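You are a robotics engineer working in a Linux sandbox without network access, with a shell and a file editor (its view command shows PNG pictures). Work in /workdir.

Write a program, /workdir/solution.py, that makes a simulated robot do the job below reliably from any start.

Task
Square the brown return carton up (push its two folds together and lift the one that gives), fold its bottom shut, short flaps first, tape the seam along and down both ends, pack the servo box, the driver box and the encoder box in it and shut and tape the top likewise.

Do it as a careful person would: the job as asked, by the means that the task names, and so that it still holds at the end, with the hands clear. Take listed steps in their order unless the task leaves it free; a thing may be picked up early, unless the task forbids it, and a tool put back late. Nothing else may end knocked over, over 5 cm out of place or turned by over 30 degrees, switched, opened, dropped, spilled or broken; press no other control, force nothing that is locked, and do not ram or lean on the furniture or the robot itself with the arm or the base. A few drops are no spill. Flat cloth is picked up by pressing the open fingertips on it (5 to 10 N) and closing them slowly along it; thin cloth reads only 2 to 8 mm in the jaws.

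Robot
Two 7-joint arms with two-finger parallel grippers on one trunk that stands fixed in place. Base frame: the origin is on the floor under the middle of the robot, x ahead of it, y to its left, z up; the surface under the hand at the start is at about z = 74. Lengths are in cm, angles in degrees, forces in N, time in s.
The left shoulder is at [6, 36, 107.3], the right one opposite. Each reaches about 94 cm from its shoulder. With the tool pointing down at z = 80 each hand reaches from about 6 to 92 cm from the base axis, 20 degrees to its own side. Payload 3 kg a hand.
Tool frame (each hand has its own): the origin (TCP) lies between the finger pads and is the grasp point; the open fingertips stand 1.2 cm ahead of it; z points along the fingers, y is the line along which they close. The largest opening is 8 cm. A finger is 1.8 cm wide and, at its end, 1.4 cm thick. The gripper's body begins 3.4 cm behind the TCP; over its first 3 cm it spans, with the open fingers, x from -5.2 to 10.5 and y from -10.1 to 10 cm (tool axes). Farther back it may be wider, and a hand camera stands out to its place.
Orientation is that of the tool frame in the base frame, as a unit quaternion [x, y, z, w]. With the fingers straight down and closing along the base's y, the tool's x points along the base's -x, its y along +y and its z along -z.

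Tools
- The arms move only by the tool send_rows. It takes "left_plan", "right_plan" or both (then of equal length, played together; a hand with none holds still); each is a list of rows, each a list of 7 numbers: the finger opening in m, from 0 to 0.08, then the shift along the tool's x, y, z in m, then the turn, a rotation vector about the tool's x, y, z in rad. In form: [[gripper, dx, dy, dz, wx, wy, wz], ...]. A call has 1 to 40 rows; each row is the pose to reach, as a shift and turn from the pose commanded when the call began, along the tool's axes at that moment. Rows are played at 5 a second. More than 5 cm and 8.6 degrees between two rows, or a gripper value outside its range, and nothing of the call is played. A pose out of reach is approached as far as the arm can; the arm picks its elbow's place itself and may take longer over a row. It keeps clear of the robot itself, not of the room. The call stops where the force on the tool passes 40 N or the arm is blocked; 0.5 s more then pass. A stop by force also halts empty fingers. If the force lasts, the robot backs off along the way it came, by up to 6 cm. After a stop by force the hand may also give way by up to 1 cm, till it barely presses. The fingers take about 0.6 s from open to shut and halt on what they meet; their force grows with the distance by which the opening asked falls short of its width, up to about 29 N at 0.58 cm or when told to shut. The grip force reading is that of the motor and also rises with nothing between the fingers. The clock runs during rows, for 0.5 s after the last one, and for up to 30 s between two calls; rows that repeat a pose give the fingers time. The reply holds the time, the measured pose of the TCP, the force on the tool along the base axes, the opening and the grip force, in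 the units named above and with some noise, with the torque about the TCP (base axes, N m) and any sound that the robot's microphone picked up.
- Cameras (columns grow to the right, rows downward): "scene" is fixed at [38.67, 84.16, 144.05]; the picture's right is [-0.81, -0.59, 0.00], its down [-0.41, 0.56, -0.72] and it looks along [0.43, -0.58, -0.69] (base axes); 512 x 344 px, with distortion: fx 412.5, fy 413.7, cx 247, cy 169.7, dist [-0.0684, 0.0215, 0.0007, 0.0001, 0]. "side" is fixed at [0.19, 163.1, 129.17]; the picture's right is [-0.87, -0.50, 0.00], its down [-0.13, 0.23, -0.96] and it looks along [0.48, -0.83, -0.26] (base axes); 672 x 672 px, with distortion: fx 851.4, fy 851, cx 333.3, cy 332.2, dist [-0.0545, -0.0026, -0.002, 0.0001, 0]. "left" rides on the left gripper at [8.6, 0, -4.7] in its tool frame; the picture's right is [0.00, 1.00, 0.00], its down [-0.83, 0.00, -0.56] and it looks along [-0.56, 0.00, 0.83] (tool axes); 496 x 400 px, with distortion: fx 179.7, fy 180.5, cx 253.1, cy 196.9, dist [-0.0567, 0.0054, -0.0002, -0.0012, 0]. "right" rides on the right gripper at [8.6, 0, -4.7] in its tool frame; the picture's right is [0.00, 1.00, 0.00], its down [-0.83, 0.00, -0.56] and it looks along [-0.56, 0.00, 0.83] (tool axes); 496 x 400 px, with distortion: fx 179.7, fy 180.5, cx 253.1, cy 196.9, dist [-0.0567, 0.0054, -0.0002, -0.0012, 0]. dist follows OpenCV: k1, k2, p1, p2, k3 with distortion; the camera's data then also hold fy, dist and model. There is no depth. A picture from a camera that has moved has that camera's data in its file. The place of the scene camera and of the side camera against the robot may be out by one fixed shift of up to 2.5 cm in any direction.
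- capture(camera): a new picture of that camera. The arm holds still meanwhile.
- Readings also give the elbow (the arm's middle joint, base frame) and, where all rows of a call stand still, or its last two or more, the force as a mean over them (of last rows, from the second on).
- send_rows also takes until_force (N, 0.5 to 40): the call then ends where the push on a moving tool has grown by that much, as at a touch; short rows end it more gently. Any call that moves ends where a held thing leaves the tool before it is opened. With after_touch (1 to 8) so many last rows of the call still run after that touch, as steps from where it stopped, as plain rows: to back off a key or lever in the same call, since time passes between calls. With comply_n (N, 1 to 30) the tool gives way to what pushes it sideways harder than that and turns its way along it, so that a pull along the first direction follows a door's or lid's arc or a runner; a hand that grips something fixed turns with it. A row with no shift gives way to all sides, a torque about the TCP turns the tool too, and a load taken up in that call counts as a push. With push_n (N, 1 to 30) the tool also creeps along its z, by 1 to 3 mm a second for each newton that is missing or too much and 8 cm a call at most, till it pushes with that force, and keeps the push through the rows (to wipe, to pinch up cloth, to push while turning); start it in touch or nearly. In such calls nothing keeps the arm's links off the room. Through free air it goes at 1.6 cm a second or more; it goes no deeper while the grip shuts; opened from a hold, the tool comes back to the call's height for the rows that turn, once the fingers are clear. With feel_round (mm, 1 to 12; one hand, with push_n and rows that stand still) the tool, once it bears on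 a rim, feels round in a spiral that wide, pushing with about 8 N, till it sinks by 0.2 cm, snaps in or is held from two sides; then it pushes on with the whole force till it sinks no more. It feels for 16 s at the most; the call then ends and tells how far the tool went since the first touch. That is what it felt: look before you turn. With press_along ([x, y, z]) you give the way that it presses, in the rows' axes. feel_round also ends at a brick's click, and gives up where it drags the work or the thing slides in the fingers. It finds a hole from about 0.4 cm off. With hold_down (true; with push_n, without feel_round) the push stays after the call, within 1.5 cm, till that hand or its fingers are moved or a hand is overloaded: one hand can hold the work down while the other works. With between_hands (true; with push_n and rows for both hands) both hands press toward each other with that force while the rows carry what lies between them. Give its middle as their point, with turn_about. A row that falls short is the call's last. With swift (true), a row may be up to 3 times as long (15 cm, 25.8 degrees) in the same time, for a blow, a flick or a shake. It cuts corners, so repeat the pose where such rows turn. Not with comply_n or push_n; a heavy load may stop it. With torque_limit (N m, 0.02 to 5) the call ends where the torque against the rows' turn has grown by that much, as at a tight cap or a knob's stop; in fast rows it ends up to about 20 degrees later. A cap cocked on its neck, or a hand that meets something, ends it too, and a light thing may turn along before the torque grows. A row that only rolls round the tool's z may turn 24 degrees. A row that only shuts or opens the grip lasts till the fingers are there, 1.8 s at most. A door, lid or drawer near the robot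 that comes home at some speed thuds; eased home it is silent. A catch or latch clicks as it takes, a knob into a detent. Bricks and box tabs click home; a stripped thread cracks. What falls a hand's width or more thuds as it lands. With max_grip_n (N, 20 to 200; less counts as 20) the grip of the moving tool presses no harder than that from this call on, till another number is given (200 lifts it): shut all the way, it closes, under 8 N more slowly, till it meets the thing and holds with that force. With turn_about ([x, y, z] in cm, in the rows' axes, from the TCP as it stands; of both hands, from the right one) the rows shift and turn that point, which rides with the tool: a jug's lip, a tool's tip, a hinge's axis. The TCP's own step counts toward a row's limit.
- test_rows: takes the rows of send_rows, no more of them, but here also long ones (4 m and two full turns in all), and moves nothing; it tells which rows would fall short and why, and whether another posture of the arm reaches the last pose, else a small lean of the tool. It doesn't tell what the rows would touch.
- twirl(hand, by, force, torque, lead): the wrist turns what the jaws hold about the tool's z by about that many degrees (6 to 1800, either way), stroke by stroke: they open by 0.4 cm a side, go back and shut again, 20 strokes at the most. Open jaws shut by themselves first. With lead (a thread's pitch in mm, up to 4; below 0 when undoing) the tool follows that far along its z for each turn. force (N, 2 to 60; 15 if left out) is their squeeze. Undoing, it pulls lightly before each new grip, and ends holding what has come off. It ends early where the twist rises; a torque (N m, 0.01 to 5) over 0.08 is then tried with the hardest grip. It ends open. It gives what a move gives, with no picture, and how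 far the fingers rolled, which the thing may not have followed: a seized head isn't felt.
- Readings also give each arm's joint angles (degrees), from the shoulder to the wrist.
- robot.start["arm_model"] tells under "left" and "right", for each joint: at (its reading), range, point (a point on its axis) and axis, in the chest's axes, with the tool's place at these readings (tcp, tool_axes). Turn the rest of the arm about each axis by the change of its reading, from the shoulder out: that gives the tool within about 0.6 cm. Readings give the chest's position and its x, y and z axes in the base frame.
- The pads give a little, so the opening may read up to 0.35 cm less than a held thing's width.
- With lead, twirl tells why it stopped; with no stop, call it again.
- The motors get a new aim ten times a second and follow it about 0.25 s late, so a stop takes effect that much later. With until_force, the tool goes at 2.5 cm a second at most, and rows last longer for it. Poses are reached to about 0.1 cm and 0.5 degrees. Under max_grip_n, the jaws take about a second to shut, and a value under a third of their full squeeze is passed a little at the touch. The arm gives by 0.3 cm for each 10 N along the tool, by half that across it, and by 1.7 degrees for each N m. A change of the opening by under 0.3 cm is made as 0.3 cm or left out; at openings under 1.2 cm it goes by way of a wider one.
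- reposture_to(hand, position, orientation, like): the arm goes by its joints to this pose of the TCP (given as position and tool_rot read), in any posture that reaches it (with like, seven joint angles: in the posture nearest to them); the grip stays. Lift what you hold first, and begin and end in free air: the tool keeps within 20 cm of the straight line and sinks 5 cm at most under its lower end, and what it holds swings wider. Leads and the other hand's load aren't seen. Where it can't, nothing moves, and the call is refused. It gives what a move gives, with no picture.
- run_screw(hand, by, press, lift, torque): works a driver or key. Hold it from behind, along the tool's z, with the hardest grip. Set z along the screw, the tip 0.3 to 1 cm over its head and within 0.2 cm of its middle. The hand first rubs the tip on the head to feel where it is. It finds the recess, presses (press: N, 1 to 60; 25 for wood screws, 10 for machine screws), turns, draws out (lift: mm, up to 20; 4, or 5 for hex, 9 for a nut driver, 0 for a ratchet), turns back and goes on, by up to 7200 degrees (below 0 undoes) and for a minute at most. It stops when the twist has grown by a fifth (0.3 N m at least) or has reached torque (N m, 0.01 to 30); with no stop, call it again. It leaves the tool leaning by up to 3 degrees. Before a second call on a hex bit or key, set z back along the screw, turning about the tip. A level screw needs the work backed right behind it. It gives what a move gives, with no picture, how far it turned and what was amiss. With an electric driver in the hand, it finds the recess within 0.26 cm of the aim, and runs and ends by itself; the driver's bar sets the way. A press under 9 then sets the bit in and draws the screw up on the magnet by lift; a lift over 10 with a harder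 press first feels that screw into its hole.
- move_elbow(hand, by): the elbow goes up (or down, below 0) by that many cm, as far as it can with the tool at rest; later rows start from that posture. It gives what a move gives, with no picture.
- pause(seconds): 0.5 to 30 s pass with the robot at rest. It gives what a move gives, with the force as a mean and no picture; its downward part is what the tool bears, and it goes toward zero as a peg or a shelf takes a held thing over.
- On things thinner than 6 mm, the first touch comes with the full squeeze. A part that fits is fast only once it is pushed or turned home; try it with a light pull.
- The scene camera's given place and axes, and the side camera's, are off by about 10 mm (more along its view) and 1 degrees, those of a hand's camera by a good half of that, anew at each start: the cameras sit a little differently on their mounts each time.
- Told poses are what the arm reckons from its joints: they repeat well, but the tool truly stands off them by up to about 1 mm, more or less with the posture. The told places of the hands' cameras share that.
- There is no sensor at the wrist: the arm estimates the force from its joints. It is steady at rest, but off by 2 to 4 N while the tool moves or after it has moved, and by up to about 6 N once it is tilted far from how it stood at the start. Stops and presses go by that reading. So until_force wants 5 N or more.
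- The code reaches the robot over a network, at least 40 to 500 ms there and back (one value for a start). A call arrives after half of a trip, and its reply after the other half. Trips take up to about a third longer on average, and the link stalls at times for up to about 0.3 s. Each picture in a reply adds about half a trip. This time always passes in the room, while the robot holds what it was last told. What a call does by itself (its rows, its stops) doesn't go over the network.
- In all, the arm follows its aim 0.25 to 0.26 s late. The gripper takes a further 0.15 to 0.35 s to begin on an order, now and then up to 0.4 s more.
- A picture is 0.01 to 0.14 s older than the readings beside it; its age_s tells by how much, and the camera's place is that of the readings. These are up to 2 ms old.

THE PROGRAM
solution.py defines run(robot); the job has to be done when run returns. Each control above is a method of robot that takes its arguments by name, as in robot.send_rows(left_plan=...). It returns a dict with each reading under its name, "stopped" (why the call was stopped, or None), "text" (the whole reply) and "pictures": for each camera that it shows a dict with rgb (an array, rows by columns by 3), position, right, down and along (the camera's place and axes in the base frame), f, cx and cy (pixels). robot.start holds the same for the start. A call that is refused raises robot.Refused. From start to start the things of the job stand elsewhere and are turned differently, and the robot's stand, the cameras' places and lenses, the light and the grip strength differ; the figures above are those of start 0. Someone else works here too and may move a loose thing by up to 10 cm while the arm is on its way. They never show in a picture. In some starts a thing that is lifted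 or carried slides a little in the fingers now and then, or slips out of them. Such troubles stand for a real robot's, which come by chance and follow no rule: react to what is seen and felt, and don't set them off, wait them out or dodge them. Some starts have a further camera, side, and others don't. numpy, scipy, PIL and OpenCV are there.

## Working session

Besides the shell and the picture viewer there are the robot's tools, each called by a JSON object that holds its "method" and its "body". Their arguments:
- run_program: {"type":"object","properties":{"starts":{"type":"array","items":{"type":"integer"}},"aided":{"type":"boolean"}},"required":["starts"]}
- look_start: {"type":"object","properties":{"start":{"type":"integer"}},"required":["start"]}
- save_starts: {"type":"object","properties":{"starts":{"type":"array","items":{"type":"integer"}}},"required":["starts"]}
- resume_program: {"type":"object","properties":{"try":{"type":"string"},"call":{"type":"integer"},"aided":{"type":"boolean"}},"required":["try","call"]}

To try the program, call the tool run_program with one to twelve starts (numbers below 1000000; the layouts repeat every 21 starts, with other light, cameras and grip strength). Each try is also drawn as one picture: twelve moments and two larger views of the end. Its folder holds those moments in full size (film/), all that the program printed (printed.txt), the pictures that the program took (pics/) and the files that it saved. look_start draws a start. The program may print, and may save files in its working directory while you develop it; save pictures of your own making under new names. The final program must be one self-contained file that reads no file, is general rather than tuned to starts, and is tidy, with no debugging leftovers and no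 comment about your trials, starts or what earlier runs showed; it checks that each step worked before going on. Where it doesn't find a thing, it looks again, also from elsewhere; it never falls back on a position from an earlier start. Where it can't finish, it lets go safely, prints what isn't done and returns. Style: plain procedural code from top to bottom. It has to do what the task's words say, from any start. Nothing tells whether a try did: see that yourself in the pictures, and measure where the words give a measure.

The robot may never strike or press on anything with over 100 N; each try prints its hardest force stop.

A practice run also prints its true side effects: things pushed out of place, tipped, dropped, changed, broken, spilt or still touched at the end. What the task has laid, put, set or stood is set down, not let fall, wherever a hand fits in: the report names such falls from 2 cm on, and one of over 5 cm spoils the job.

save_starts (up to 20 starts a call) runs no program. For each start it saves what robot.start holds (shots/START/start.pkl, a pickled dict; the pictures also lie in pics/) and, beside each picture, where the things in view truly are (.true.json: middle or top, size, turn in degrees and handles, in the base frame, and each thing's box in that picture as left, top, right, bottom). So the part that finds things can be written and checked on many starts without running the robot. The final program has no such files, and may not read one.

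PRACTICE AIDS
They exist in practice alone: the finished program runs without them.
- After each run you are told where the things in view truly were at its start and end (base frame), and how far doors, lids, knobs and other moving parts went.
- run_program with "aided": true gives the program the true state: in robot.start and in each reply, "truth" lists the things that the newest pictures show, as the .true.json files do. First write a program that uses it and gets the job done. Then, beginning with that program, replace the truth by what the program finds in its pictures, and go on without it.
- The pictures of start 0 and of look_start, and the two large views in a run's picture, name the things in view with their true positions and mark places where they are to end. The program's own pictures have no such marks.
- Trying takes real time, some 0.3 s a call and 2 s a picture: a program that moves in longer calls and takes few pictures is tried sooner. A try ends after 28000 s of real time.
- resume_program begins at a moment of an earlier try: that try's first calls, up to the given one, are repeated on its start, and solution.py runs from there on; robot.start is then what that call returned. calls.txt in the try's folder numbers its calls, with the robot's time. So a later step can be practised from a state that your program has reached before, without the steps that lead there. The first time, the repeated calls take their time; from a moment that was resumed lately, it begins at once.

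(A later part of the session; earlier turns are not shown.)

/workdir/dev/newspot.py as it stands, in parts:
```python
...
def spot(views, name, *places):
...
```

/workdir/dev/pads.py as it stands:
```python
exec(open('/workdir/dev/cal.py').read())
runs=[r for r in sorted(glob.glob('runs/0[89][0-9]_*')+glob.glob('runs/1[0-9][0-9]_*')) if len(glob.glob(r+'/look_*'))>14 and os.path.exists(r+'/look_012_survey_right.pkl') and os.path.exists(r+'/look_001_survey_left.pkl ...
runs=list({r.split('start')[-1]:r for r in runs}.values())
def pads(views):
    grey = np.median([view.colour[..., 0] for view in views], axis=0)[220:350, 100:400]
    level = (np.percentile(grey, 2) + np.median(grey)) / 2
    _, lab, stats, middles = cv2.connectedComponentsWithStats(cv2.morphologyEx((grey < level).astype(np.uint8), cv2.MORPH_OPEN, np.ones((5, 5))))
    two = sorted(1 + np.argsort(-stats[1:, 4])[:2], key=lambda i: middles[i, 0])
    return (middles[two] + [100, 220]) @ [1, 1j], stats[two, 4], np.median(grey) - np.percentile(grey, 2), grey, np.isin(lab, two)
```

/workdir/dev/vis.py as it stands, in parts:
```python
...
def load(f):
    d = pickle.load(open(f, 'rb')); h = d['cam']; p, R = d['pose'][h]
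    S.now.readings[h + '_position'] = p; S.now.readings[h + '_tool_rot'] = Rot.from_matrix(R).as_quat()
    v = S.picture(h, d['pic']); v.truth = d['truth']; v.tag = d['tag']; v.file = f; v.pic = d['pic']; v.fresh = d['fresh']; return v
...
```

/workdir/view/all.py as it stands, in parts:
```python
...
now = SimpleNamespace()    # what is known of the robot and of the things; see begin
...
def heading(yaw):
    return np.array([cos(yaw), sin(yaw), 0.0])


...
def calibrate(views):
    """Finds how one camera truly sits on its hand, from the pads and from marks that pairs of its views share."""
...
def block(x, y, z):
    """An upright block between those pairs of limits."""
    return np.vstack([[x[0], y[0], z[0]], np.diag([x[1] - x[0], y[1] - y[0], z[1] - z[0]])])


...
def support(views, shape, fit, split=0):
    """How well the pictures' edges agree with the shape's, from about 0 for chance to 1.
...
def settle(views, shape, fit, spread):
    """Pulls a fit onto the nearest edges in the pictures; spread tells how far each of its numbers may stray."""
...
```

```bash
cd /workdir; sed -n 1,330p src/c_job.py
```

```text
# ------------------------------------------------------------------ the boxes

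def box_axes(camera_yaw, raise_camera, roll=0.0):
    """Tool axes with the camera toward that yaw and raised, then rolled about the camera's heading."""
    side = heading(camera_yaw)
    return turned(side, roll) @ leaning(-side, raise_camera, side)


def box_grip(hand, box, height, tilts):
    """The first grip across the box, among those tilts, that the hand reaches, or None."""
    yaws = sorted((box.yaw, box.yaw + 180), key=lambda yaw: abs(wrapped(yaw - 180 + 45 * SIDE[hand])))
    for raise_camera, roll in tilts:
        for yaw in yaws:
            axes = box_axes(yaw, raise_camera, roll)
            tips = max(height, TABLE + 0.3 + abs(axes[2]) @ [FINGER_WIDTH / 2, 4.8, 0])
            pose = tips_at(at_height(box.centre, tips), axes)
            if within_reach(hand, pose) and within_reach(hand, shifted(pose, 8 * Z)):
                return SimpleNamespace(pose=pose, tips=tips, raise_camera=raise_camera)
    return None


def packing_grip(hand, name, box):
    """A grip at the very top of the box, so that the box reaches far into the carton."""
    return box_grip(hand, box, TABLE + size_of(name, box.toppled)[2] - 1.05, [(9, 0)])


def shut_jaws(hand, name):
    """Grips the gun hard and a box gently; tells the opening."""
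    return set_jaws(hand, 0.0, max_grip=200 if name == GUN else 20)


def pick_up(hand, name, pose, width):
    """Comes down with open jaws to that pose and shuts them on a thing of that width, if it still lies there."""
    now.opening[hand] = min(width + (2.8 if name == GUN else 2.2), 8.0)
    travel(hand, shifted(pose, 5 * Z), pose[0][2] + 10)
    if not now.seen[name].toppled and not still_there(photo(hand), name):
        raise Trouble('the %s has been moved' % name)
    if move(hand, pose, step=0.5, until_force=12):
        raise Trouble('the fingers came down on the ' + name)
    opening = shut_jaws(hand, name)
    if not width - 0.5 < opening < width + 0.9:
        set_jaws(hand, width + 2.2)
        raise Trouble('the jaws missed the ' + name)
    now.held[hand] = SimpleNamespace(name=name, pose=pose, width=width, opening=opening)


def release(hand, gap):
    set_jaws(hand, now.held.pop(hand).width + gap)


def put_down(hand, pose, height):
    """Carries what the hand holds to that pose, lifted by that height, and leaves it there."""
    name = now.held[hand].name
    move(hand, *over_the_top(hand, shifted(pose, 1.2 * Z), pose[0][2] + height), step=2.5, turn=5)
    move(hand, pose, step=0.4, until_force=14)
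    release(hand, 2.2)
    move(hand, shifted(now.pose[hand], 8 * Z))
    now.seen[name] = thing_at(pose[0] + 4 * (name == GUN) * X, 0.0)


def drag_box(hand, name, box, way):
    """Draws a box that cannot be gripped where it lies that way, with the fingertips on its lid."""
    near_edge = box.centre + (1.0 + 1.8 * (way @ box.along) ** 2) * way
    on_lid = tips_at(at_height(near_edge, TABLE + size_of(name, box.toppled)[2] + 0.6), leaning(way, 45, -way))
    if stretch(hand, on_lid) > 1.04:
        raise Trouble('the %s is out of reach' % name)
    now.opening[hand] = 1.5
    travel(hand, shifted(on_lid, 3 * Z + 3 * way))
    move(hand, shifted(on_lid, 1.2 * Z))
    if not move(hand, shifted(on_lid, -0.6 * Z), step=0.15, until_force=6):
        raise Trouble('the %s was not felt' % name)
    move(hand, shifted(now.pose[hand], -0.2 * Z), shifted(now.pose[hand], -0.2 * Z + 7 * way), step=0.8)
    now.seen[name] = thing_at(box.centre + 6 * way, box.yaw)


def shift_box(name, box):
    """Brings a box to a place beside the work where it is easy to reach, or nearer to one."""
    hand = hand_for(box.centre)
    _, width, height = size_of(name, box.toppled)
    tilts = sorted(itertools.product((0, 10, 20, 30, -10, -20), (0, 8, -8, 16, -16)),
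                   key=lambda tilt: abs(tilt[0]) + 2 * abs(tilt[1]))
    grip = box_grip(hand, box, TABLE + max(1.5, height - 2.2), tilts)
    if grip is None:
        return drag_box(hand, name, box, unit(at_height(SHOULDER[hand] - box.centre, 0.0)))
    for place in free_places(hand, name, box):
        down = box_grip(hand, place, grip.tips + 0.1, [(grip.raise_camera, 0)])
        if down and packing_grip(hand, name, thing_at(place.centre + X, place.yaw)):
            pick_up(hand, name, grip.pose, width)
            return put_down(hand, down.pose, 5.0)
    raise Trouble('there is no room for the ' + name)


def free_places(hand, name, box):
    """Places beside the work that are clear of the other boxes, the handiest first."""
    xs, ys = ((-1, 6, 13), range(58, 78, 3)) if hand == 'left' else ((-3, 9), [-18.5])
    others = [now.seen[other].centre for other in BOXES if other != name and other in now.seen]
    places = [thing_at([now.site[0] + x, y], yaw) for yaw in (0, 45 * SIDE[hand]) for x in xs for y in ys]
    places = [place for place in places if all(np.linalg.norm(place.centre - other) > 11.5 for other in others)]
    return sorted(places, key=lambda place: math.dist(place.centre, box.centre) + 3 * place.centre[0] + abs(place.yaw))


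def extent(box, size, direction):
    """How far an oblong of that length and width, turned as the box is, reaches that way from its middle."""
    return (size[0] * abs(box.along @ direction) + size[1] * abs(box.across @ direction)) / 2


def in_the_way(name, box):
    """Whether a box lies where the carton, the gun or the hands will need room."""
    half_x, half_y = (extent(box, BOXES[name], direction) for direction in (X, Y))
    beside = box.centre[1] - SITE_Y
    if beside < 0:
        return beside + half_y > -33.0 or (box.centre - GUN_WAITS.centre) @ GUN_WAITS.across > -3.3
    return beside - half_y < (30.0 if box.centre[0] - half_x < now.site[0] + 13 else 22.0)


def move_aside(name):
    for _ in range(4):
        box = now.seen[name] if name in now.seen and name not in now.fallen else find(name)
        if not in_the_way(name, box):
            return rest(hand_for(box.centre))
        shift_box(name, find(name))
        find(name)
    raise Trouble('the %s is still in the way' % name)


# Each box's place along the carton, and at that place the hand's roll and the fingertips' least height over the floor.
PACKING = {'driver box': (-5.7, -16, 3.1), 'encoder box': (-0.9, -3, 3.75), 'servo box': (5.3, 22, 3.7)}


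def look_inside(hand, carton, name):
    """Notes where that box lies in the carton, if it does, and where those packed before lie now."""
    views = [look_down(hand, carton.centre, back, 27, bearing) for back, bearing in ((4, -45 * SIDE[hand]), (8, 0))]
    for other in [*now.packed, name]:
        place, reach = (now.packed[other].centre, 1.8) if other in now.packed else (carton.centre, (4.2, 7.8))
        taken = [box.centre[:2] for known, box in now.packed.items() if known != other]
        for toppled in ways_to_lie(other):
            lid = shape_of(other, toppled, FLOOR - 0.1)
            guesses = search(views, lid, np.r_[place[:2], 0.0], reach, np.arange(0, 360, 6), keep=8)
            guesses = [guess for guess in guesses if all(math.dist(guess[:2], centre) > 3 for centre in taken)]
            score, fit = best_fit(views, lid, guesses[:4], [2, 2, 10]) if guesses else (0, None)
            if score > 0.62:
                now.packed[other] = thing_at(fit, fit[2], toppled)
                break
    if name not in now.packed:    # lying askew or on another box, it is known by its colours alone
        grid, colour = likeness(views, name)
        colour *= (abs((grid - carton.centre) @ carton.along) < 9) & (abs((grid - carton.centre) @ carton.across) < 5)
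        if colour.max() > 0.16:
            now.packed[name] = thing_at(grid[colour == colour.max()][0], carton.yaw + 90)
    rest(hand)
    return name in now.packed


def packing_pose(name, size, carton):
    """The pose that sets a box across the carton, clear of those packed before, and how far it may stay above that."""
    def gaps(along):
        return {other: abs((box.centre - carton.centre) @ carton.along - along) - size[1] / 2
                - extent(box, size_of(other, box.toppled), carton.along) for other, box in now.packed.items()}

    def crowding(along):
        """Beside a high box there should also be room for a finger."""
        return 1e-3 * abs(along - PACKING[name][0]) + sum(
            20 * max(0.65 - gap, 0) ** 2 + (size_of(other, now.packed[other].toppled)[2] > 3.6) * max(2 - gap, 0) ** 2
            for other, gap in gaps(along).items())

    places, rolls, heights = zip(*PACKING.values())
    along = min(np.linspace(places[0], places[-1], 111), key=crowding)
    tips = FLOOR + max(np.interp(along, places, heights), size[2] - 0.5)
    pose = tips_at(at_height(carton.centre + along * carton.along + 0.4 * carton.across, tips),
                   box_axes(yaw_of(carton.across), 9, np.interp(along, places, rolls)))
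    return pose, 1.2 if min(gaps(along).values(), default=1) > 0 else 4.0


def fetch(name, carton):
    """Picks a box up, having brought it clear of the carton's flaps and within reach; tells the hand and the size."""
    for _ in range(5):
        box = find(name)
        hand, size = hand_for(box.centre), size_of(name, box.toppled)
        grip = packing_grip(hand, name, box)
        if all(abs((box.centre - carton.centre) @ way) < half + FLAP - 1 + extent(box, (6, 20), way)
               for way, half in ((carton.along, LENGTH / 2), (carton.across, WIDTH / 2))):
            drag_box(hand, name, box, SIDE[hand] * Y)
        elif grip is None:
            shift_box(name, box)
        else:
            pick_up(hand, name, grip.pose, size[1])
            return hand, size
    raise Trouble('the %s is out of reach' % name)


def pack(name):
    """Lowers a box into the carton until the hand's body is nearly on the rim."""
    carton = find_carton()
    if name in now.fallen:
        box = spot(survey(), name)
        on_the_table = box and math.dist(box.centre, carton.centre) > LENGTH / 2
        if not on_the_table and look_inside('left', carton, name):
            return
    rest_both()
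    hand, size = fetch(name, carton)
    expect_folds(carton.folds)
    start, (down, leeway) = now.pose[hand], packing_pose(name, size, carton)
    above = at_height(down[0], RIM['top'] + 10), down[1]
    move(hand, shifted(start, Z), step=0.5)
    move(hand, (at_height(start[0], above[0][2]), start[1]), above, step=3, turn=6)
    move(hand, down, step=0.5, until_force=9)
    if now.pose[hand][0][2] > down[0][2] + leeway:
        raise Trouble('the %s did not go into the carton' % name)
    release(hand, 0.6)
    del now.seen[name]
    move(hand, shifted(now.pose[hand], 2 * Z - down[1][:, 2]), step=0.6)
    move(hand, shifted(now.pose[hand], 12 * Z), step=2)
    if not look_inside(hand, carton, name):
        now.fallen.add(name)
        raise Trouble('the %s was not seen in the carton' % name)


# ------------------------------------------------------------------ the tape gun

GUN_GRIP = np.array([-4.3, -1.8, 0.0])    # in the gun's frame: x to its head, z up while it lies
GUN_ROLLER = np.array([14.15, -5.15, 0.0])
GUN_HEIGHT = TABLE + 2.9
GUN_IN_HAND = turned(Y, 17.5) @ DOWN    # the gun's weight swings its handle up against the camera
GUN_WAITS = thing_at([86.3, -19.2], 22.0)    # it is held over this place while the left hand slides the carton


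def gun_grip(gun):
    """The right hand's pose on the handle of the gun when that lies there."""
    axes = turned(Z, gun.yaw)
    return at_height(gun.centre + axes @ GUN_GRIP, GUN_HEIGHT), axes @ leaning(-X, 16.5, -X)


def turn_gun_over(gun):
    """Lifts the toppled gun by the end of its handle until it hangs, and lays it down on its other side."""
    tail = at_height(gun.centre + turned(Z, gun.yaw) @ [-13.2, 1.8, 0], TABLE + 2.2)
    camera = 1 if within_reach('right', (tail, tool_axes(-Z, gun.along))) else -1    # toward the head, or away
    pick_up('right', GUN, (tail, tool_axes(-Z, camera * gun.along)), 2.25)
    hanging = at_height(gun_park().centre - 1.8 * Y, TABLE + 32), leaning(-X, 45, -camera * X)
    move('right', *over_the_top('right', hanging, TABLE + 33), step=1.5, turn=4)
    move('right', shifted(hanging, -6 * Z), step=0.4, until_force=6)
    top = now.pose['right'][0]
    length = top[2] - TABLE
    move('right', *[(at_height(top - (length + 3) * sin(tilt) * X, TABLE + length * cos(tilt) + 2.9 * sin(tilt)),
                     leaning(-X, 45 - tilt / 2, -camera * X)) for tilt in range(3, 91, 3)])
    release('right', 2.2)
    move('right', shifted(now.pose['right'], 8 * Z))
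    now.seen[GUN] = thing_at(now.pose['right'][0] + 14 * X, 0.0)


def find_gun():
    """Finds the gun, and turns it over if it lies on its wrong side."""
    for _ in range(3):
        gun = find(GUN)
        if not gun.toppled:
            return gun
        turn_gun_over(gun)
    raise Trouble('the tape gun lies on its wrong side')


def take_gun():
    if 'right' not in now.held:
        gun = find_gun()
        pick_up('right', GUN, gun_grip(gun), 2.25)
        now.gun_home = now.gun_home or gun
        move('right', shifted(now.pose['right'], 2.5 * Z), step=0.5)


def lay_gun(place):
    """Sees to it that the gun lies at that place."""
    for _ in range(3):
        if 'right' in now.held:
            put_down('right', gun_grip(place), 2.5)
        gun = find_gun()
        if now.gun_home and np.linalg.norm(gun.centre - place.centre) < 2.5 and abs(wrapped(gun.yaw - place.yaw)) < 12:
            return rest('right')
        take_gun()
    raise Trouble('the tape gun does not lie where it should')


def gun_park():
    return thing_at([now.site[0] + 18, -7.5], 0.0)


def park_gun():
    take_gun()
    lay_gun(gun_park())


def roller_at(point, seam, slope):
    """The right hand's pose with the gun's roller there and its handle sloping from upright toward seam."""
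    head = -Z * cos(slope) - seam * sin(slope)
    back = -seam * cos(slope) + Z * sin(slope)
    gun_axes = np.column_stack([head, back, np.cross(head, back)])
    return point - gun_axes @ (GUN_ROLLER - GUN_GRIP), gun_axes @ GUN_IN_HAND.T


# ------------------------------------------------------------------ squaring and turning the carton

SLIT, AJAR = 2.0, 15.0    # angles between the walls: of the flat carton, and of one that is barely open


def drag_flat():
    """Slides the flat carton to the site, with its bottom flaps toward the robot."""
    for _ in range(8):
        flat = find(FLAT)
        turn = wrapped(-90 - flat.yaw)
        if abs(turn) < 4 and np.linalg.norm(flat.centre - now.site) < 1.5:
            return flat
        end = DOWN if turn > -100 else turned(Z, 180) @ DOWN
        start = turned(Z, -turn) @ end
        travel('left', tips_at(at_height(flat.centre, TABLE + 2.8), start), TABLE + 14)
        if not move('left', tips_at(at_height(flat.centre, TABLE), start), until_force=6):
            raise Trouble('the flat carton was not felt')
        height = now.pose['left'][0][2] - 0.4
        on_the_way = [(at_height(now.site, height), start)] if abs(turn) > 40 else []
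        move('left', (at_height(flat.centre, height), start), *on_the_way, (at_height(now.site, height), end),
             step=1.5, turn=4)
        move('left', shifted(now.pose['left'], 12 * Z))
        now.seen[FLAT] = thing_at(now.site, -90.0)
    raise Trouble('the flat carton would not slide to its place')


def on_folds(corner, e, angle, gap, opened):
    """Both hands at the folds of the tube when it is open by that angle, with that gap at each.

    corner is the right hinge of the wall on the table, and e points to the right along that wall.
    A flat tube only gives where fingertips' edges bear on it at the height of its hinges. If it had
    already been opened a little, the right fingers bear on it with their sides, and if farther, end on.
    """
    tip_up = np.interp(angle, [85, 100, 135], [0, 8, 22])
```

```bash
cd /workdir; sed -n 330,640p src/c_job.py
```

```text
    tip_up = np.interp(angle, [85, 100, 135], [0, 8, 22])
    to_left = LENGTH * (Z * sin(tip_up) - e * cos(tip_up))
    to_right = WIDTH * (e * cos(angle - tip_up) + Z * sin(angle - tip_up))
    line = unit(to_right - to_left)
    left_axes = leaning(-e, np.interp(angle, [10, 50, 75, 100, 135], [6, 20, 26, 42, 62]), -e)
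    left = corner + to_left + np.interp(angle, [30, 90], [-0.04, 0.8]) * (1 - tip_up / 22) * Z
    left += FINGER_WIDTH / 2 * left_axes[:, 0] - gap * (e if angle < 50 else line)
    right_axes = leaning(e, 60 if opened > AJAR else 12, -e)
    edge = -FINGER_WIDTH / 2 * right_axes[:, 0] - (0.14 if opened <= SLIT else 0.7) * Z
    right = corner + to_right + (0.2 * line if opened > AJAR else edge) + gap * line
    return tips_at(left, left_axes), tips_at(right, right_axes)


def feel_table(hand, pose):
    """Touches the table under that pose; tells how much higher it lies than reckoned."""
    lowest = (pose[0] + TIP * pose[1][:, 2])[2] - FINGER_WIDTH / 2 * abs(pose[1][2, 0])
    touching = shifted(pose, (TABLE - lowest) * Z)
    move(hand, shifted(touching, 0.5 * Z), step=1.5)
    touched = move(hand, shifted(touching, -0.6 * Z), step=0.07, until_force=6)
    error = measured(hand)[0][2] - touching[0][2]
    move(hand, shifted(touching, (error + 0.3) * Z))
    if not touched or abs(error) > 0.45:
        raise Trouble('the table was not felt beside the fold')
    return error


def push_folds(centre, e, opened, most, least):
    """Pushes the folds together until the tube is open by most, and follows them back to least."""
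    def hands(angle, gap):
        slid = WIDTH * (cos(opened) - cos(np.clip(angle, opened, max(opened, 60))))
        poses = on_folds(corner + slid * e, e, angle, gap, opened)
        return [shifted(pose, error * Z) for pose, error in zip(poses, errors)]

    def sweep(start, end):
        move_both(*[hands(angle, np.interp(angle, [10, 40, 90], [-0.75, -0.6, -0.3]))
                    for angle in np.linspace(start, end, int(abs(end - start) / 3) + 2)[1:]])

    def squeeze():
        return (force('right') - force('left') - free) @ e / 2

    corner = at_height(centre, TABLE + BOARD) + e * (LENGTH - WIDTH * cos(opened)) / 2
    errors = [0.0, 0.0]
    rest_both()
    now.opening.update(left=4.0, right=4.0)
    travel_both(both_shifted(hands(opened, 1.8), 5 * Z), TABLE + 16 + WIDTH * sin(opened))
    errors = [feel_table(hand, pose) if hand == 'left' or opened <= SLIT else 0.0
              for hand, pose in zip(HANDS, hands(opened, 1.8))]
    move_both(hands(opened, 1.2), step=1.3 if opened > AJAR else 0.3)
    free = force('right') - force('left')
    angle = opened + 6
    move_both(hands(opened, -0.55), hands(angle, -0.75), step=0.2)
    if opened <= AJAR:
        first = squeeze()
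        if first < 4:
            raise Trouble('the folds were not felt')
        sweep(angle, 26)
        angle = 26
        if squeeze() > first + 5:
            sweep(angle, opened)
            move_both(hands(opened, 1.5), step=0.5)
            raise Trouble('the folds did not give')
    expect('open')
    sweep(angle, most)
    if most > 90:
        take(now.robot.pause(seconds=30))    # the creases set
    sweep(most, least)
    left, right = hands(least - 16, 2.5)
    move_both((shifted(left, 2 * Z), shifted(right, 3 * Z)), step=1)


def square_up():
    """Lifts the fold that gives, then bends the creases past square so that the tube stays open."""
    for _ in range(5):
        tube = now.carton and find_carton()
        opened = 90 + tube.shear if tube else SLIT
        if opened > 74:
            return
        if opened > AJAR:
            push_folds(tube.centre, -tube.along, opened, 126, 86)
        elif opened > 6:
            push_folds(tube.centre, -tube.along, opened, 66, 30)
        else:
            now.carton = None
            flat = drag_flat()
            push_folds(flat.centre, flat.along, SLIT, 66, 30)
    raise Trouble('the carton sprang back')


def roll_over(carton, start, end, rolls, lean=8.0, opening=4.0, lift=5.0):
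    """Holds the carton between both hands at its short walls and rolls it a quarter turn away from the robot.

    start and end are the places of the middle between the hands before and after; it ends square to the robot.
    """
    def hands(middle, half, roll):
        along = heading(np.interp(roll, rolls, [carton.yaw, 90]))
        return [tips_at(middle + out * (half + FINGER_WIDTH / 2 * sin(lean)),
                        turned(along, roll) @ leaning(out, 90 - lean, Z)) for out in (along, -along)]

    half = LENGTH / 2 + BOARD
    now.opening.update(left=opening, right=opening)
    travel_both(hands(start + 12 * Z, half + 3.5, rolls[0]))
    move_both(hands(start, half + 2.5, rolls[0]), step=3)
    move_both(hands(start, half + 0.8, rolls[0]), step=0.6)
    before = force('left') - force('right')
    for squeeze in np.arange(0.1, 1.4, 0.2):
        move_both(hands(start, half - squeeze, rolls[0]), step=0.4)
        if (force('left') - force('right') - before) @ carton.along / 2 > 7:
            break
    else:
        raise Trouble('the carton was not felt between the hands')
    move_both(*[hands(start + (end + Z - start) * k + Z * lift * sin(180 * k) ** 0.6, half - squeeze,
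                      np.interp(k, [0.05, 0.9], rolls)) for k in np.linspace(0, 1, 25)[1:]])
    move_both(hands(end, half - squeeze, rolls[1]), step=0.3)
    move_both(hands(end, half + 2.5, rolls[1]), step=0.7)
    move_both(hands(end + 14 * Z, half + 4, rolls[1]))


def check_state(state):
    if find_carton().state != state:
        raise Trouble('the carton did not roll over')


def stand_bottom_up():
    """Rolls the open tube onto the edges of its top flaps."""
    tube = find_carton()
    if tube.state == 'open':
        expect('bottom', UNFOLDED)
        roll_over(tube, at_height(tube.centre, TABLE + 10), at_height(now.site + 2.63 * X, TABLE + 11.6), (-45, 45))
    check_state('bottom')


def lay_on_wall():
    """Rolls the carton onto a long wall, with its taped bottom away from the robot."""
    carton = find_carton()
    if carton.state == 'bottom':
        expect('half shut')
        roll_over(carton, at_height(carton.centre - 2.6 * carton.across, TABLE + 11.6), at_height(now.site, TABLE + 10),
                  (-45, 45))
    check_state('half shut')


def packing_place():
    """Here the right hand reaches into the carton's middle, and the left hand to its far flap."""
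    return now.site - 0.8 * X - 3 * Y


def stand_upright():
    """Rolls the carton on, onto its taped bottom."""
    carton = find_carton()
    if carton.state == 'half shut':
        expect('top', UNFOLDED, packing_place())
        roll_over(carton, at_height(carton.centre - 1.6 * carton.across, TABLE + 10.9),
                  at_height(packing_place() + 3.5 * X, TABLE + 6.9), (-78, 12), lean=14, opening=2.5, lift=3.5)
    check_state('top')


# ------------------------------------------------------------------ the flaps

def on_flap(hinge, out, fold, lean, radius, camera_side, faces=(-FINGER_WIDTH / 2, FINGER_WIDTH / 2), board=BOARD):
    """The pose in which a finger bears from the side out on a flap that is folded in by that angle.

    faces tells how far the finger's outer and inner face lie inward of the tool's axis.
    """
    up_flap, off_flap = Z * cos(fold) - out * sin(fold), out * cos(fold) + Z * sin(fold)
    up_finger, inward = Z * cos(lean) + out * sin(lean), Z * sin(lean) - out * cos(lean)
    outer, inner = faces
    if fold < -lean:
        tips = FLAP * up_flap - (FLAP - radius) * up_finger - inner * inward
    elif fold < 90 - lean:
        tips = radius * up_flap - inner * inward
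    else:
        tips = (radius - inner + outer) * up_flap - outer * inward
    return tips_at(hinge + board * off_flap + tips, leaning(out, lean, camera_side))


def arc(start, end):
    return np.linspace(start, end, int(abs(end - start) / 6) + 2)


def fold_short_flaps(carton, most):
    """Bends both short flaps in past square, each with the inner finger of an open hand."""
    flaps = hinges(carton, carton.state, short=True)
    start = min(*carton.folds[:2], 10) - 8

    def hands(fold, gap=0.0):
        return [shifted(on_flap(hinge, out, fold, np.interp(fold, [120, 170], [20, 3]),
                                np.interp(fold, [-30, 0], [5.2, 4.4]), -carton.across,
                                faces=(4.0, 4.0 + FINGER_THICKNESS)), gap * out) for hinge, out in flaps]

    now.opening.update(left=8.0, right=8.0)
    travel_both(hands(start, 1.5))
    move_both(*[hands(fold) for fold in arc(start, most)], step=1)
    if carton.state == 'bottom':
        take(now.robot.pause(seconds=8))    # the creases set
    move_both(*[hands(fold) for fold in arc(most, 50)], step=1.5)
    move_both(both_shifted(hands(50), 8 * Z))


def short_flaps_in(carton, least):
    """Whether the pictures show the free edges of both short flaps folded in by that angle or more."""
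    def evidence(view, points):
        normals = normals_at(view, points, carton.across)[0]
        return maximum_filter((values_at(view.lines, pixels(view, points)) / normals ** 2).real.mean(axis=1), 5)

    def free_edge(hinge, out):
        middles = np.array([hinge + FLAP * (Z * cos(fold) - out * sin(fold)) for fold in range(least, 116, 2)])
        return middles[:, None] + np.outer(np.arange(-1, 4, 0.3), carton.across)

    return all(np.min([evidence(view, free_edge(*flap)) for view in carton.views], axis=0).max() > 0.55
               for flap in hinges(carton, carton.state, short=True))


def on_long_flap(hand, carton, end, fold, gap=0.0):
    """The left hand on the far long flap, or the right on the near one, when that is folded in by that angle."""
    hinge, out = hinges(carton, end, short=False)[HANDS.index(hand)]
    lean = np.interp(fold, [-45, 20, 80], [-8, 5, 22]) if hand == 'left' else np.interp(fold, [0, 60], [42, 52])
    radius = 5.0 if hand == 'left' else np.interp(fold, [20, 55], [5.2, 5.9])
    return shifted(on_flap(hinge, out, fold, lean, radius, out), gap * out)


def fold_long_flaps_together(carton):
    def hands(fold, gap=0.0):
        return [on_long_flap(hand, carton, 'bottom', fold, gap) for hand in HANDS]

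    now.opening.update(left=8.0, right=8.0)
    travel_both(hands(0, 1.8))
    move_both(*[hands(fold) for fold in arc(0, 45)], step=0.8)
    move_both(*[hands(fold) for fold in arc(45, 92)], step=0.8)
    move_both(*[hands(fold) for fold in arc(92, 30)], step=1.5)
    move_both(both_shifted(hands(30), 6 * Z))


def fold_long_flaps_in_turn(carton):
    """The left hand holds both short flaps down while the right folds the near flap; then the far one."""
    far, near = np.minimum(carton.folds[2:], 10) - 8
    hold = tips_at(at_height(carton.centre + 4.6 * carton.across, RIM['top'] - 0.6), tool_axes(-Z, carton.across))
    now.opening.update(left=8.0, right=8.0)
    travel_both([shifted(hold, 7.6 * Z), on_long_flap('right', carton, 'top', near, 1.5)], RIM['top'] + 12)
    move('left', hold, step=0.8)
    move('right', *[on_long_flap('right', carton, 'top', fold) for fold in arc(near, 92)], step=1)
    move('left', shifted(hold, 3.6 * Z), step=1.5)
    travel('left', on_long_flap('left', carton, 'top', far, 1.5), RIM['top'] + 9)
    move('left', *[on_long_flap('left', carton, 'top', fold) for fold in arc(far, 92)], step=1)
    move_both(*[[on_long_flap(hand, carton, 'top', fold) for hand in HANDS] for fold in arc(92, 25)], step=1.5)
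    move_both(both_shifted([now.pose[hand] for hand in HANDS], 6 * Z))


def shut_end(short_most, short_rest, short_least, fold_long_flaps):
    """Folds the short flaps in, so far that they rest low enough for the long ones to pass, and then those."""
    carton = find_carton()
    if max(carton.folds[2:]) < 18:
        expect_folds((short_rest, short_rest, *carton.folds[2:]))
        fold_short_flaps(carton, short_most)
        carton = find_carton()
        if not short_flaps_in(carton, short_least):
            raise Trouble('the short flaps did not stay in')
    expect_folds(FOLDED)
    fold_long_flaps(carton)
    if min(find_carton().folds[2:]) < 18:
        raise Trouble('the long flaps did not stay in')


def inside_flap(hand, carton, short, spread):
    """The pose in which that hand's fingers bear from inside on its flap when it is spread by that angle."""
    hinge, out = hinges(carton, 'top', short)[HANDS.index(hand)]
    lean, radius = (18, 5.3) if short else (22, 5.9) if hand == 'left' else (30, 5.2)
    hinge = hinge + (0 if short else 4.5 * SIDE[hand]) * carton.along
    return on_flap(hinge, -out, spread, -np.interp(spread, [20, 110], [lean, 0]),
                   np.interp(spread, [30, 100], [radius, 4.4]), out, board=0.0)


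def brace_wall(hand, carton, short):
    """Hooks the fingers over the wall under that hand's flap and draws the carton back; tells where it is then."""
    def inside(carton):
        hinge, out = hinges(carton, 'top', short)[HANDS.index(hand)]
        return tips_at(hinge + (0 if short else 2.5 * SIDE[hand]) * carton.along - 1.3 * Z - out, leaning(out, 8, out))

    out = hinges(carton, 'top', short)[HANDS.index(hand)][1]
    home = thing_at(carton.centre + max((packing_place() - carton.centre) @ out - 1, 0.5) * out, 90.0)
    travel(hand, shifted(inside(carton), -out), RIM['top'] + 11)
    move(hand, inside(home), step=0.6, turn=3)
    return home


def spread_flaps(carton, short, most):
    """Bends two opposite flaps outward against each other; where one is open already, that hand braces the carton."""
    def sweep(start, end, step):
        follow(step, **{hand: [drawn_in(hand, inside_flap(hand, carton, short, spread), 1.028)
                               for spread in arc(start, end)] for hand in hands})

    pair = slice(0, 2) if short else slice(2, 4)
    hands = [hand for hand, fold in zip(HANDS, carton.folds[pair]) if fold > -35]
    if hands:
        folds = np.array(carton.folds)
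        folds[pair] = SPREAD[pair]
        expect_folds(folds)
        rest_both()
        if len(hands) == 1:
            carton = brace_wall(HANDS[hands == ['left']], carton, short)
            expect('top', folds, carton.centre, carton.yaw)
        for hand in hands:
            travel(hand, inside_flap(hand, carton, short, -12), RIM['top'] + 11)
        sweep(-12, most, 1)
        sweep(most, most - 80, 1.5)
    carton = find_carton()
    if max(carton.folds[pair]) > -35:
        raise Trouble('the top flaps did not stay open')
    return carton


def open_top():
```

```bash
cd /workdir; sed -n 640,940p src/c_job.py
```

```text
def open_top():
    """Bends the top flaps outward, so that a hand gets down to the rim."""
    spread_flaps(spread_flaps(find_carton(), True, 138), False, 108)


# ------------------------------------------------------------------ taping

TAPE_YAW = 170.0
TAPE_PLACES = [-14.1, -11.9, *range(-9, 10, 2), 11.9, 14.1]    # from the seam's middle, and on down the end walls


def gun_waiting(lift=0.0):
    """Here the gun is low over the table, and both it and the right arm are clear of the carton's way."""
    return shifted(gun_grip(GUN_WAITS), (6.6 + lift) * Z)


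def wait_with_gun(*via):
    """Takes the gun through those poses to where it waits, with the elbow turned away from the left arm."""
    move('right', *via, step=2.5, turn=5)
    place_elbow('right', outward=24.0)
    move('right', gun_waiting(), step=2.5, turn=5)


def end_hold(carton, height, along, twist=0.0):
    """The left hand's open fingers on both long flaps, that far along the seam from its middle."""
    wrist_side = heading(carton.yaw + twist)
    return tips_at(at_height(carton.centre + along * carton.along, height), leaning(wrist_side, 30, wrist_side))


def side_hold(carton, height, aside):
    """The left hand's fingers that far beside the seam."""
    return tips_at(at_height(carton.centre + aside * carton.across - 1.5 * carton.along, height),
                   leaning(carton.across, 40, carton.across))


def press_on(hold, push):
    """Brings the left hand down to that pose, and on from there until it presses with that force."""
    free = force('left')[2]
    move('left', hold, step=0.6)
    for _ in range(7):
        if force('left')[2] - free > push:
            return now.pose['left'][0][2] - hold[0][2]
        move('left', shifted(now.pose['left'], -0.15 * Z))
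    raise Trouble('the flaps were not felt')


def press_flaps(carton, height, push, along=7.0):
    """Presses on both long flaps; tells the height of the fingertips at which that gives the force."""
    now.opening['left'] = 8.0
    travel('left', end_hold(carton, height + 5.5, along), height + 9)
    return height + press_on(end_hold(carton, height, along), push)


def lift_off():
    move('left', shifted(now.pose['left'], 6 * Z), step=1.2)


def slide_carton(centre, yaw, off, askew):
    """Presses on the long flaps and slides the carton until it is no farther off and askew from that place.

    It turns best about the end that is not held, and it lags behind the hand, the more while the flaps are loose.
    Pulled along by one end, it would tip over.
    """
    def hold(way):
        axis = heading(way[3])
        return end_hold(thing_at(way[:3] + LENGTH / 2 * axis, way[3]), height, along, way[4])

    for _ in range(5):
        carton = find_carton()
        turn = yaw - carton.yaw
        if np.linalg.norm(carton.centre - centre) < off and abs(turn) < askew:
            return carton
        expect(carton.state, carton.folds, centre, yaw)
        lag = np.sign(turn) * (2 if carton.state in now.taped else 9)
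        start = np.r_[carton.centre - LENGTH / 2 * carton.along, carton.yaw, 0]
        end = np.r_[centre - LENGTH / 2 * heading(yaw), yaw, lag]
        middle = start + (end - start) * ([0.6, 0.6, 0, 0, 0] if turn > 0 else [0.4, 0.4, 0, 1, 1])
        pulled = (end - start)[:3] @ heading(middle[3]) > 1
        along = LENGTH / 2 - 0.46 * (RIM[carton.state] - TABLE) if pulled else 7.5
        height = press_flaps(carton, RIM[carton.state] + 0.4, 13, along)
        move('left', *[hold(way) for a, b in ((start, middle), (middle, end))
                       for way in np.linspace(a, b, 4 + int(math.dist(a[:3], b[:3]) / 2 + abs(b - a)[3] / 4))[1:]])
        lift_off()
    raise Trouble('the carton would not slide to its place')


def run_tape(carton):
    """Rolls the tape up the far wall, along the seam and down the near wall, and tears it off.

    Where it passes places that are still bare, it must be heard to unroll.
    """
    top, wall = RIM[carton.state] + BOARD / 2, LENGTH / 2 + BOARD + 1.1
    bare = now.bare.setdefault(carton.state, set(TAPE_PLACES))
    at = np.array([-wall - 3.0, 5.0, 20.0, 0.0])    # along the seam, over the top, slope, beside the seam

    def pose(x, z, slope, aside):
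        yaw = np.interp(x, [-9, 9], [min(carton.yaw, 164), max(carton.yaw, 176)])
        return roller_at(at_height(carton.centre + x * carton.along + aside * carton.across, top + z),
                         heading(yaw), slope)

    def roll(*goals, step=0.7):
        poses = []
        for goal in goals:
            goal = np.r_[goal, at[len(goal):]]
            count = int(max(math.dist(at[:2], goal[:2]) / step, abs(goal[2] - at[2]) / 5)) + 1
            poses += [pose(*point) for point in np.linspace(at, goal, count + 1)[1:]]
            at[:] = goal
        move('right', *poses)

    def lay(points, inward):
        """Presses along the points; where no tape is heard to unroll, again, deeper or to one side."""
        lengths = [np.sign(x) * (LENGTH / 2 + BOARD - z) if inward[0] else x for x, z, _ in points]
        points = np.array([(*point, at[3]) for point in points])
        inward, aside = np.array([*inward, 0, 0]), np.array([0, 0, 0, 1])
        for i in range(len(points) - 1):
            due = {place for place in bare if lengths[i] < place < lengths[i + 1]}
            for change in (0, 0.4 * inward, 0.4 * inward + 1.2 * aside, 0.4 * inward - 1.2 * aside):
                start, end = points[i:i + 2] + change
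                if not np.allclose(at, start):
                    roll(at - (1.2 if i or np.any(change) else 0) * inward, start - 1.2 * inward, step=1.2)
                now.heard.clear()
                roll(start, end)
                if 'rip' in now.heard or not due:
                    break
            else:
                roll(at - 2.5 * inward)
                raise Trouble('the tape did not unroll')
            points += change
            bare.difference_update(due)
            if inward[1]:
                now.taped.add(carton.state)

    if now.readings['right_opening'] < now.held['right'].opening - 0.05:
        raise Trouble('the tape gun has slid toward the fingertips')
    press_flaps(carton, top + 0.2, 12)
    move('right', gun_waiting(9), pose(*at), step=3, turn=6)
    roll((-wall - 2.0, 0.0, 8), (-wall - 1.2, -6.3, 8), step=1.5)
    lay([(-wall + 1.6, z, 8) for z in (-6.3, -2.7, -0.6)], (1, 0))
    roll((-wall + 0.5, -0.3, 8), (-wall + 0.4, 1.0, 8), (-wall + 0.7, 2.1, 7), (-9.5, 2.1, 7))
    lay([(x, 0.85, 7) for x in (-9.5, -6.5, -3.5)], (0, -1))
    hold = side_hold(carton, top, 5.7)
    move('left', shifted(now.pose['left'], 3 * Z + carton.along), step=1.5)
    move('left', shifted(now.pose['left'], 3 * Z + 10 * carton.across), shifted(hold, 4 * Z + 2 * carton.across),
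         shifted(hold, 1.2 * Z))
    move('left', hold, step=0.3)
    lay([(x, at[1], slope) for x, slope in ((-3.5, 7), (1.0, 10), (5.5, 10), (10.0, 10))], (0, -1))
    roll((11.3, 1.8, 15), (wall + 0.9, 1.2, 58), (wall + 0.9, -1.3, 84), step=1)
    move('left', side_hold(carton, top + 1.2, 5.7), side_hold(carton, top + 1.2, 0.5), step=1.2)
    press_on(side_hold(carton, top - 0.1, 0.5), 8)
    lay([(wall - 0.65, z, slope) for z, slope in ((-1.3, 84), (-4.0, 88), (-7.0, 88))], (-1, 0))
    roll((wall + 2, -6.5, 88), (wall + 2, 0.0, 70), (wall + 1, 5.0, 50), step=1.5)
    lift_off()
    rest('left')
    roll((4.0, 6.0, 25), (-wall - 3.0, 6.0, 20), step=3)
    wait_with_gun(gun_waiting(9))


def bare_places(carton):
    """Those of the tape's places at which the seam has the same hue as the board beside it.

    The top is judged from both ends, since glare can wash the tape out from one.
    """
    def contrast(hand, place):
        point = at_height(carton.centre + np.clip(place, -wall, wall) * carton.along, top - max(abs(place) - wall, 0))
        on, beside = (colours_at(views[hand], point + np.outer(np.r_[offsets, -offsets], carton.across)).mean(axis=0)
                      for offsets in (np.linspace(0.4, 1.4, 6), np.linspace(4.0, 5.5, 6)))
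        return abs(on - beside)[1:].sum()

    def taped(place):
        if abs(place) < wall:
            return any(contrast(hand, place) > 0.25 for hand in HANDS)
        return contrast('left' if place > 0 else 'right', place) > 0.09

    top, wall = RIM[carton.state] + BOARD, LENGTH / 2 + BOARD
    travel_both([looking(at_height(carton.centre + 25 * SIDE[hand] * carton.along - 11 * carton.across, top + 16),
                         at_height(carton.centre + 8 * SIDE[hand] * carton.along, top)) for hand in HANDS])
    views = {hand: photo(hand) for hand in HANDS}
    rest_both()
    return {place for place in TAPE_PLACES if not taped(place)}


def tape_seam(end, gun_place):
    """Slides the carton to where the gun reaches both ends, tapes it, slides it back and lays the gun at that place."""
    bench = np.array([max(now.site[0], 66.0), -2.0, 0.0])
    back = np.array([now.site[0], max(SITE_Y, gun_place.centre[1] + 22), 0.0])
    for _ in range(4):
        begun = end in now.bare
        if begun or 'right' not in now.held and find_carton().yaw > 110:
            slide_carton(back, 88.0, 3.5, 20.0)
            rest('left')
        if begun:    # also after a run that failed, since the gun may have slid in the jaws
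            if 'right' in now.held:
                move('right', shifted(gun_grip(gun_park()), 5 * Z), step=2.5)
            lay_gun(gun_place)
        if end in now.taped:
            now.bare[end] = bare_places(now.carton)
            if not now.bare[end]:
                return
        take_gun()
        wait_with_gun((at_height(now.pose['right'][0], gun_waiting()[0][2]), now.pose['right'][1]))
        carton = slide_carton(bench, TAPE_YAW, 2.5, 9.0)
        expect_folds(carton.folds)
        run_tape(carton)
    raise Trouble('the tape does not cover the seam and both ends')


# ------------------------------------------------------------------ the job

def back_off():
    """Brings both hands up and out of the way after a trouble; a box that is still held goes back to its place."""
    now.broken_off = True
    if now.carton and now.carton.views:
        expect_folds(now.carton.folds)
    for hand in HANDS:
        now.pose[hand] = measured(hand)
        if hand in now.held and shut_jaws(hand, now.held[hand].name) < now.held[hand].width - 1:
            name = now.held.pop(hand).name
            now.fallen.add(name)
            now.seen[name] = thing_at(now.pose[hand][0], 0.0)
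    for hand in HANDS:
        if hand not in now.held:
            rest(hand)
    for hand, held in list(now.held.items()):
        if held.name != GUN:
            put_down(hand, held.pose, 18.0)
            rest(hand)
        elif now.pose[hand][1][2, 2] > -0.85:    # the gun is raised for taping
            wait_with_gun(shifted(now.pose[hand], 12 * Z), gun_waiting(20))


def steps():
    return [
        ('finding the table and the things', find_table),
        *[('moving the %s aside' % name, partial(move_aside, name)) for name in BOXES],
        ('laying the tape gun ready', park_gun),
        ('squaring the carton up', square_up),
        ('standing it bottom up', stand_bottom_up),
        ('folding its bottom shut', partial(shut_end, 170, 92, 78, fold_long_flaps_together)),
        ('taping its bottom', lambda: tape_seam('bottom', gun_park())),
        ('laying it on its wall', lay_on_wall),
        ('standing it upright', stand_upright),
        ('opening its top', open_top),
        *[('packing the ' + name, partial(pack, name)) for name in BOXES],
        ('folding its top shut', partial(shut_end, 140, 58, 48, fold_long_flaps_in_turn)),
        ('taping its top', lambda: tape_seam('top', now.gun_home)),
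    ]


def let_go():
    """Sets down whatever is still held and takes the hands out of the way."""
    for hand, held in list(now.held.items()):
        put_down(hand, gun_grip(GUN_WAITS) if held.name == GUN and now.carton else held.pose, 6.6)
    for hand in HANDS:
        rest(hand)


def attempt(name, step):
    """Runs a step, and after any fault backs off and runs it again; tells whether it got done."""
    for tries in range(5):
        try:
            if tries:
                back_off()
            step()
            return True
        except Exception as fault:
            print('While %s: %s' % (name, fault))
    return False


def begin(robot):
    now.robot = robot
    now.readings = dict(robot.start)
    now.heard = []
    now.pose = {hand: measured(hand) for hand in HANDS}     # as last commanded
    now.opening = {hand: 8.0 for hand in HANDS}
    now.mount = {hand: np.zeros(6) for hand in HANDS}       # how far each camera sits off its told place
    now.edge = now.site = None                              # the table's front edge, and the middle of the work
    now.seen = {}                                           # where each loose thing is to be looked for
    now.held = {}                                           # what each hand holds
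    now.fallen = set()                                      # the things that have slipped out of the fingers
    now.gun_home = None                                     # where the gun lay when it was first taken
    now.carton = None                                       # the opened carton, as seen or as expected
    now.broken_off = False                                  # whether a move was broken off since it was seen
    now.taped = set()                                       # its ends that bear tape
    now.bare = {}                                           # once an end is begun, its places that lack tape
    now.packed = {}                                         # the boxes in it


def run(robot):
    begin(robot)
    job = steps()
    while job and attempt(*job[0]):
        job.pop(0)
    if job:
        attempt('backing off', back_off)
    attempt('letting go', let_go)
    print('Not done: ' + '; '.join(name for name, _ in job) if job else 'The carton is packed and taped.')
```

```bash
cd /workdir; cat /tmp/bash_jobs.1000/1dc288cc81d3/stdout; ps aux | grep ev.py; ls -la /tmp/ev*
```

```text
driver box 77 old err [0.11 0.18 0.54] score [0.81 0.84 0.89] yaw [0.2  0.62 1.54] t 0.24
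driver box 77 new err [0.11 0.17 0.27] score [0.83 0.85 0.89] yaw [0.2  0.64 0.83] t 0.41
encoder box 150 old err [0.13 0.22 0.66] score [0.65 0.74 0.82] yaw [0.2  0.51 3.62] t 0.23
encoder box 150 new err [0.13 0.22 0.33] score [0.73 0.76 0.83] yaw [0.21 0.47 0.91] t 0.38
flat carton 99 old err [0.12 0.33 0.48] score [0.65 0.7  0.82] yaw [0.3 0.7 1.7] t 0.37
flat carton 99 new err [0.33 0.43 0.48] score [0.7  0.76 0.82] yaw [0.27 0.61 0.82] t 0.59
servo box 93 old err [0.1  0.16 0.28] score [0.81 0.87 0.9 ] yaw [0.32 0.89 3.69] t 0.26
servo box 93 new err [0.11 0.18 0.28] score [0.85 0.87 0.9 ] yaw [0.33 0.72 1.05] t 0.44
tape gun 284 old err [0.15 0.29 9.  ] score [0.   0.81 0.88] yaw [0.24 0.62 9.  ] t 1.26
tape gun 284 new err [0.15 0.29 0.42] score [0.79 0.82 0.88] yaw [0.25 0.61 1.57] t 1.94
('098_start200', 24, 'flat carton') [0.47 0.86 0.12 0.32 0.47 0.86 0.12 0.55]
('098_start200', 26, 'flat carton') [0.45 0.83 0.26 0.32 0.45 0.83 0.26 0.57]
('101_start223', 24, 'flat carton') [0.34 0.86 0.67 0.35 0.45 0.86 0.7  0.56]
('101_start225', 24, 'flat carton') [0.12 0.84 0.26 0.39 0.45 0.84 0.26 0.6 ]
('101_start227', 19, 'flat carton') [0.47 0.83 0.48 0.36 0.47 0.83 0.48 0.57]
('105_start237', 14, 'encoder box') [0.53 0.65 0.37 0.26 0.15 0.84 0.22 0.43]
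('105_start237', 69, 'driver box') [0.54 0.81 0.03 0.23 0.14 0.9  0.07 0.42]
('105_start239', 26, 'flat carton') [0.48 0.81 0.2  0.32 0.16 0.79 0.1  0.53]
('105_start239', 96, 'tape gun') [0.09 0.59 2.53 1.23 0.16 0.87 0.77 1.85]
('095_start185', 19, 'flat carton') [0.23 0.8  0.51 0.34 0.48 0.8  0.52 0.6 ]
('098_start205', 29, 'flat carton') [0.12 0.87 0.33 0.33 0.45 0.85 0.33 0.55]
('101_start222', 19, 'tape gun') [9.   0.   9.   3.72 0.2  0.88 0.17 1.99]
('101_start222', 105, 'tape gun') [9.   0.   9.   4.48 0.15 0.84 0.47 2.  ]
('101_start226', 31, 'flat carton') [0.16 0.65 1.7  0.38 0.38 0.76 0.12 0.57]
('105_start234', 19, 'encoder box') [0.66 0.66 0.52 0.21 0.26 0.86 0.5  0.36]
agent    18679  0.0  0.0   4320  2604 ?        S    16:59   0:00 grep ev.py
-rw-r--r-- 1 agent agent 55727 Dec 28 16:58 /tmp/ev0.pkl
-rw-r--r-- 1 agent agent 60647 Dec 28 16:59 /tmp/ev1.pkl
```

```bash
cd /workdir; cat > dev/t.py <<'EOF'
exec(open('/workdir/dev/pads.py').read())
exec(open('/workdir/dev/newspot.py').read(),S.__dict__)
import re
rs=[r for r in runs if int(r[5:8])>=98][int(sys.argv[1])::4]
def shape(l,r,n,f,top): return [S.block((l,r),(n,f),(S.TABLE,S.TABLE+top))]
for r in rs:
    fs=sorted(glob.glob(r+'/look_*')); S.now.edge=pickle.load(open(fs[14],'rb'))['edge']
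    for h in S.HANDS: S.calibrate([load(f) for f in fs[:12] if h in f])
    ff=[f for f in fs if '_flat_' in f][-2:]
    vs=[load(f) for f in ff]; t=vs[1].truth['brown return carton']; c=np.array(t['centre'],float)+7*S.heading(t['yaw'])
    x=S.spot(vs,S.FLAT,c); e=x.centre-c
    f=np.r_[c[:2],t['yaw'],-17,17,-S.DEPTH,S.DEPTH,0.9]
    for _ in range(2): f=S.settle(vs,shape,f,[.001,.001,1,1,1,1,1,0.001])
    print(r[5:],'%.0f'%t['yaw'],'err along %.2f across %.2f'%(e@x.along,e@x.across),'%.2f'%x.score,f[3:],'%.2f'%S.support(vs,shape,f))
EOF
export OMP_NUM_THREADS=1; python dev/t.py 0 > /tmp/a & python dev/t.py 1; wait; cat /tmp/a
```

```text
098_start201 -89 err along 0.17 across 0.07 0.84 [-16.83  17.3  -11.78  11.35   0.9 ] 0.82
098_start205 -91 err along 0.36 across -0.01 0.84 [-17.02  17.08 -11.7   11.89   0.9 ] 0.82
098_start209 -90 err along 0.39 across 0.09 0.82 [-16.98  17.21 -11.8   11.8    0.9 ] 0.77
101_start1005 -90 err along 0.10 across -0.09 0.83 [-16.89  17.04 -11.62  11.87   0.9 ] 0.83
101_start224 -89 err along 0.06 across 0.00 0.79 [-16.94  17.17 -11.71  11.88   0.9 ] 0.76
101_start228 -92 err along 0.41 across 0.03 0.79 [-16.95  17.19 -11.73  11.87   0.9 ] 0.77
105_start232 -89 err along 0.31 across -0.07 0.80 [-17.03  17.   -11.64  11.9    0.9 ] 0.78
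105_start236 -82 err along 7.25 across 3.78 0.70 [-16.85  16.89 -11.75  11.96   0.9 ] 0.03
105_start240 -90 err along 0.20 across -0.15 0.87 [-16.81  17.31 -11.56  11.55   0.9 ] 0.83
098_start200 -89 err along 0.45 across -0.04 0.83 [-16.9   17.27 -11.67  11.99   0.9 ] 0.80
098_start204 -89 err along -0.04 across -0.13 0.79 [-17.04  17.19 -11.58  11.38   0.9 ] 0.78
098_start208 -91 err along 0.44 across -0.03 0.82 [-16.92  17.12 -11.68  11.84   0.9 ] 0.80
101_start1003 -90 err along 0.42 across -0.11 0.77 [-16.94  17.22 -11.6   11.41   0.9 ] 0.74
101_start223 -90 err along 0.33 across -0.25 0.85 [-17.03  17.52 -11.45  11.58   0.9 ] 0.80
101_start227 -91 err along 0.40 across 0.02 0.82 [-16.96  17.04 -11.73  11.79   0.9 ] 0.80
105_start231 -87 err along -0.08 across 0.01 0.83 [-17.09  17.03 -11.72  11.82   0.9 ] 0.81
105_start235 -89 err along 0.14 across 0.05 0.81 [-16.81  16.96 -11.79  11.77   0.9 ] 0.81
105_start239 -89 err along 0.46 across -0.11 0.81 [-16.89  16.96 -11.57  11.77   0.9 ] 0.80
```

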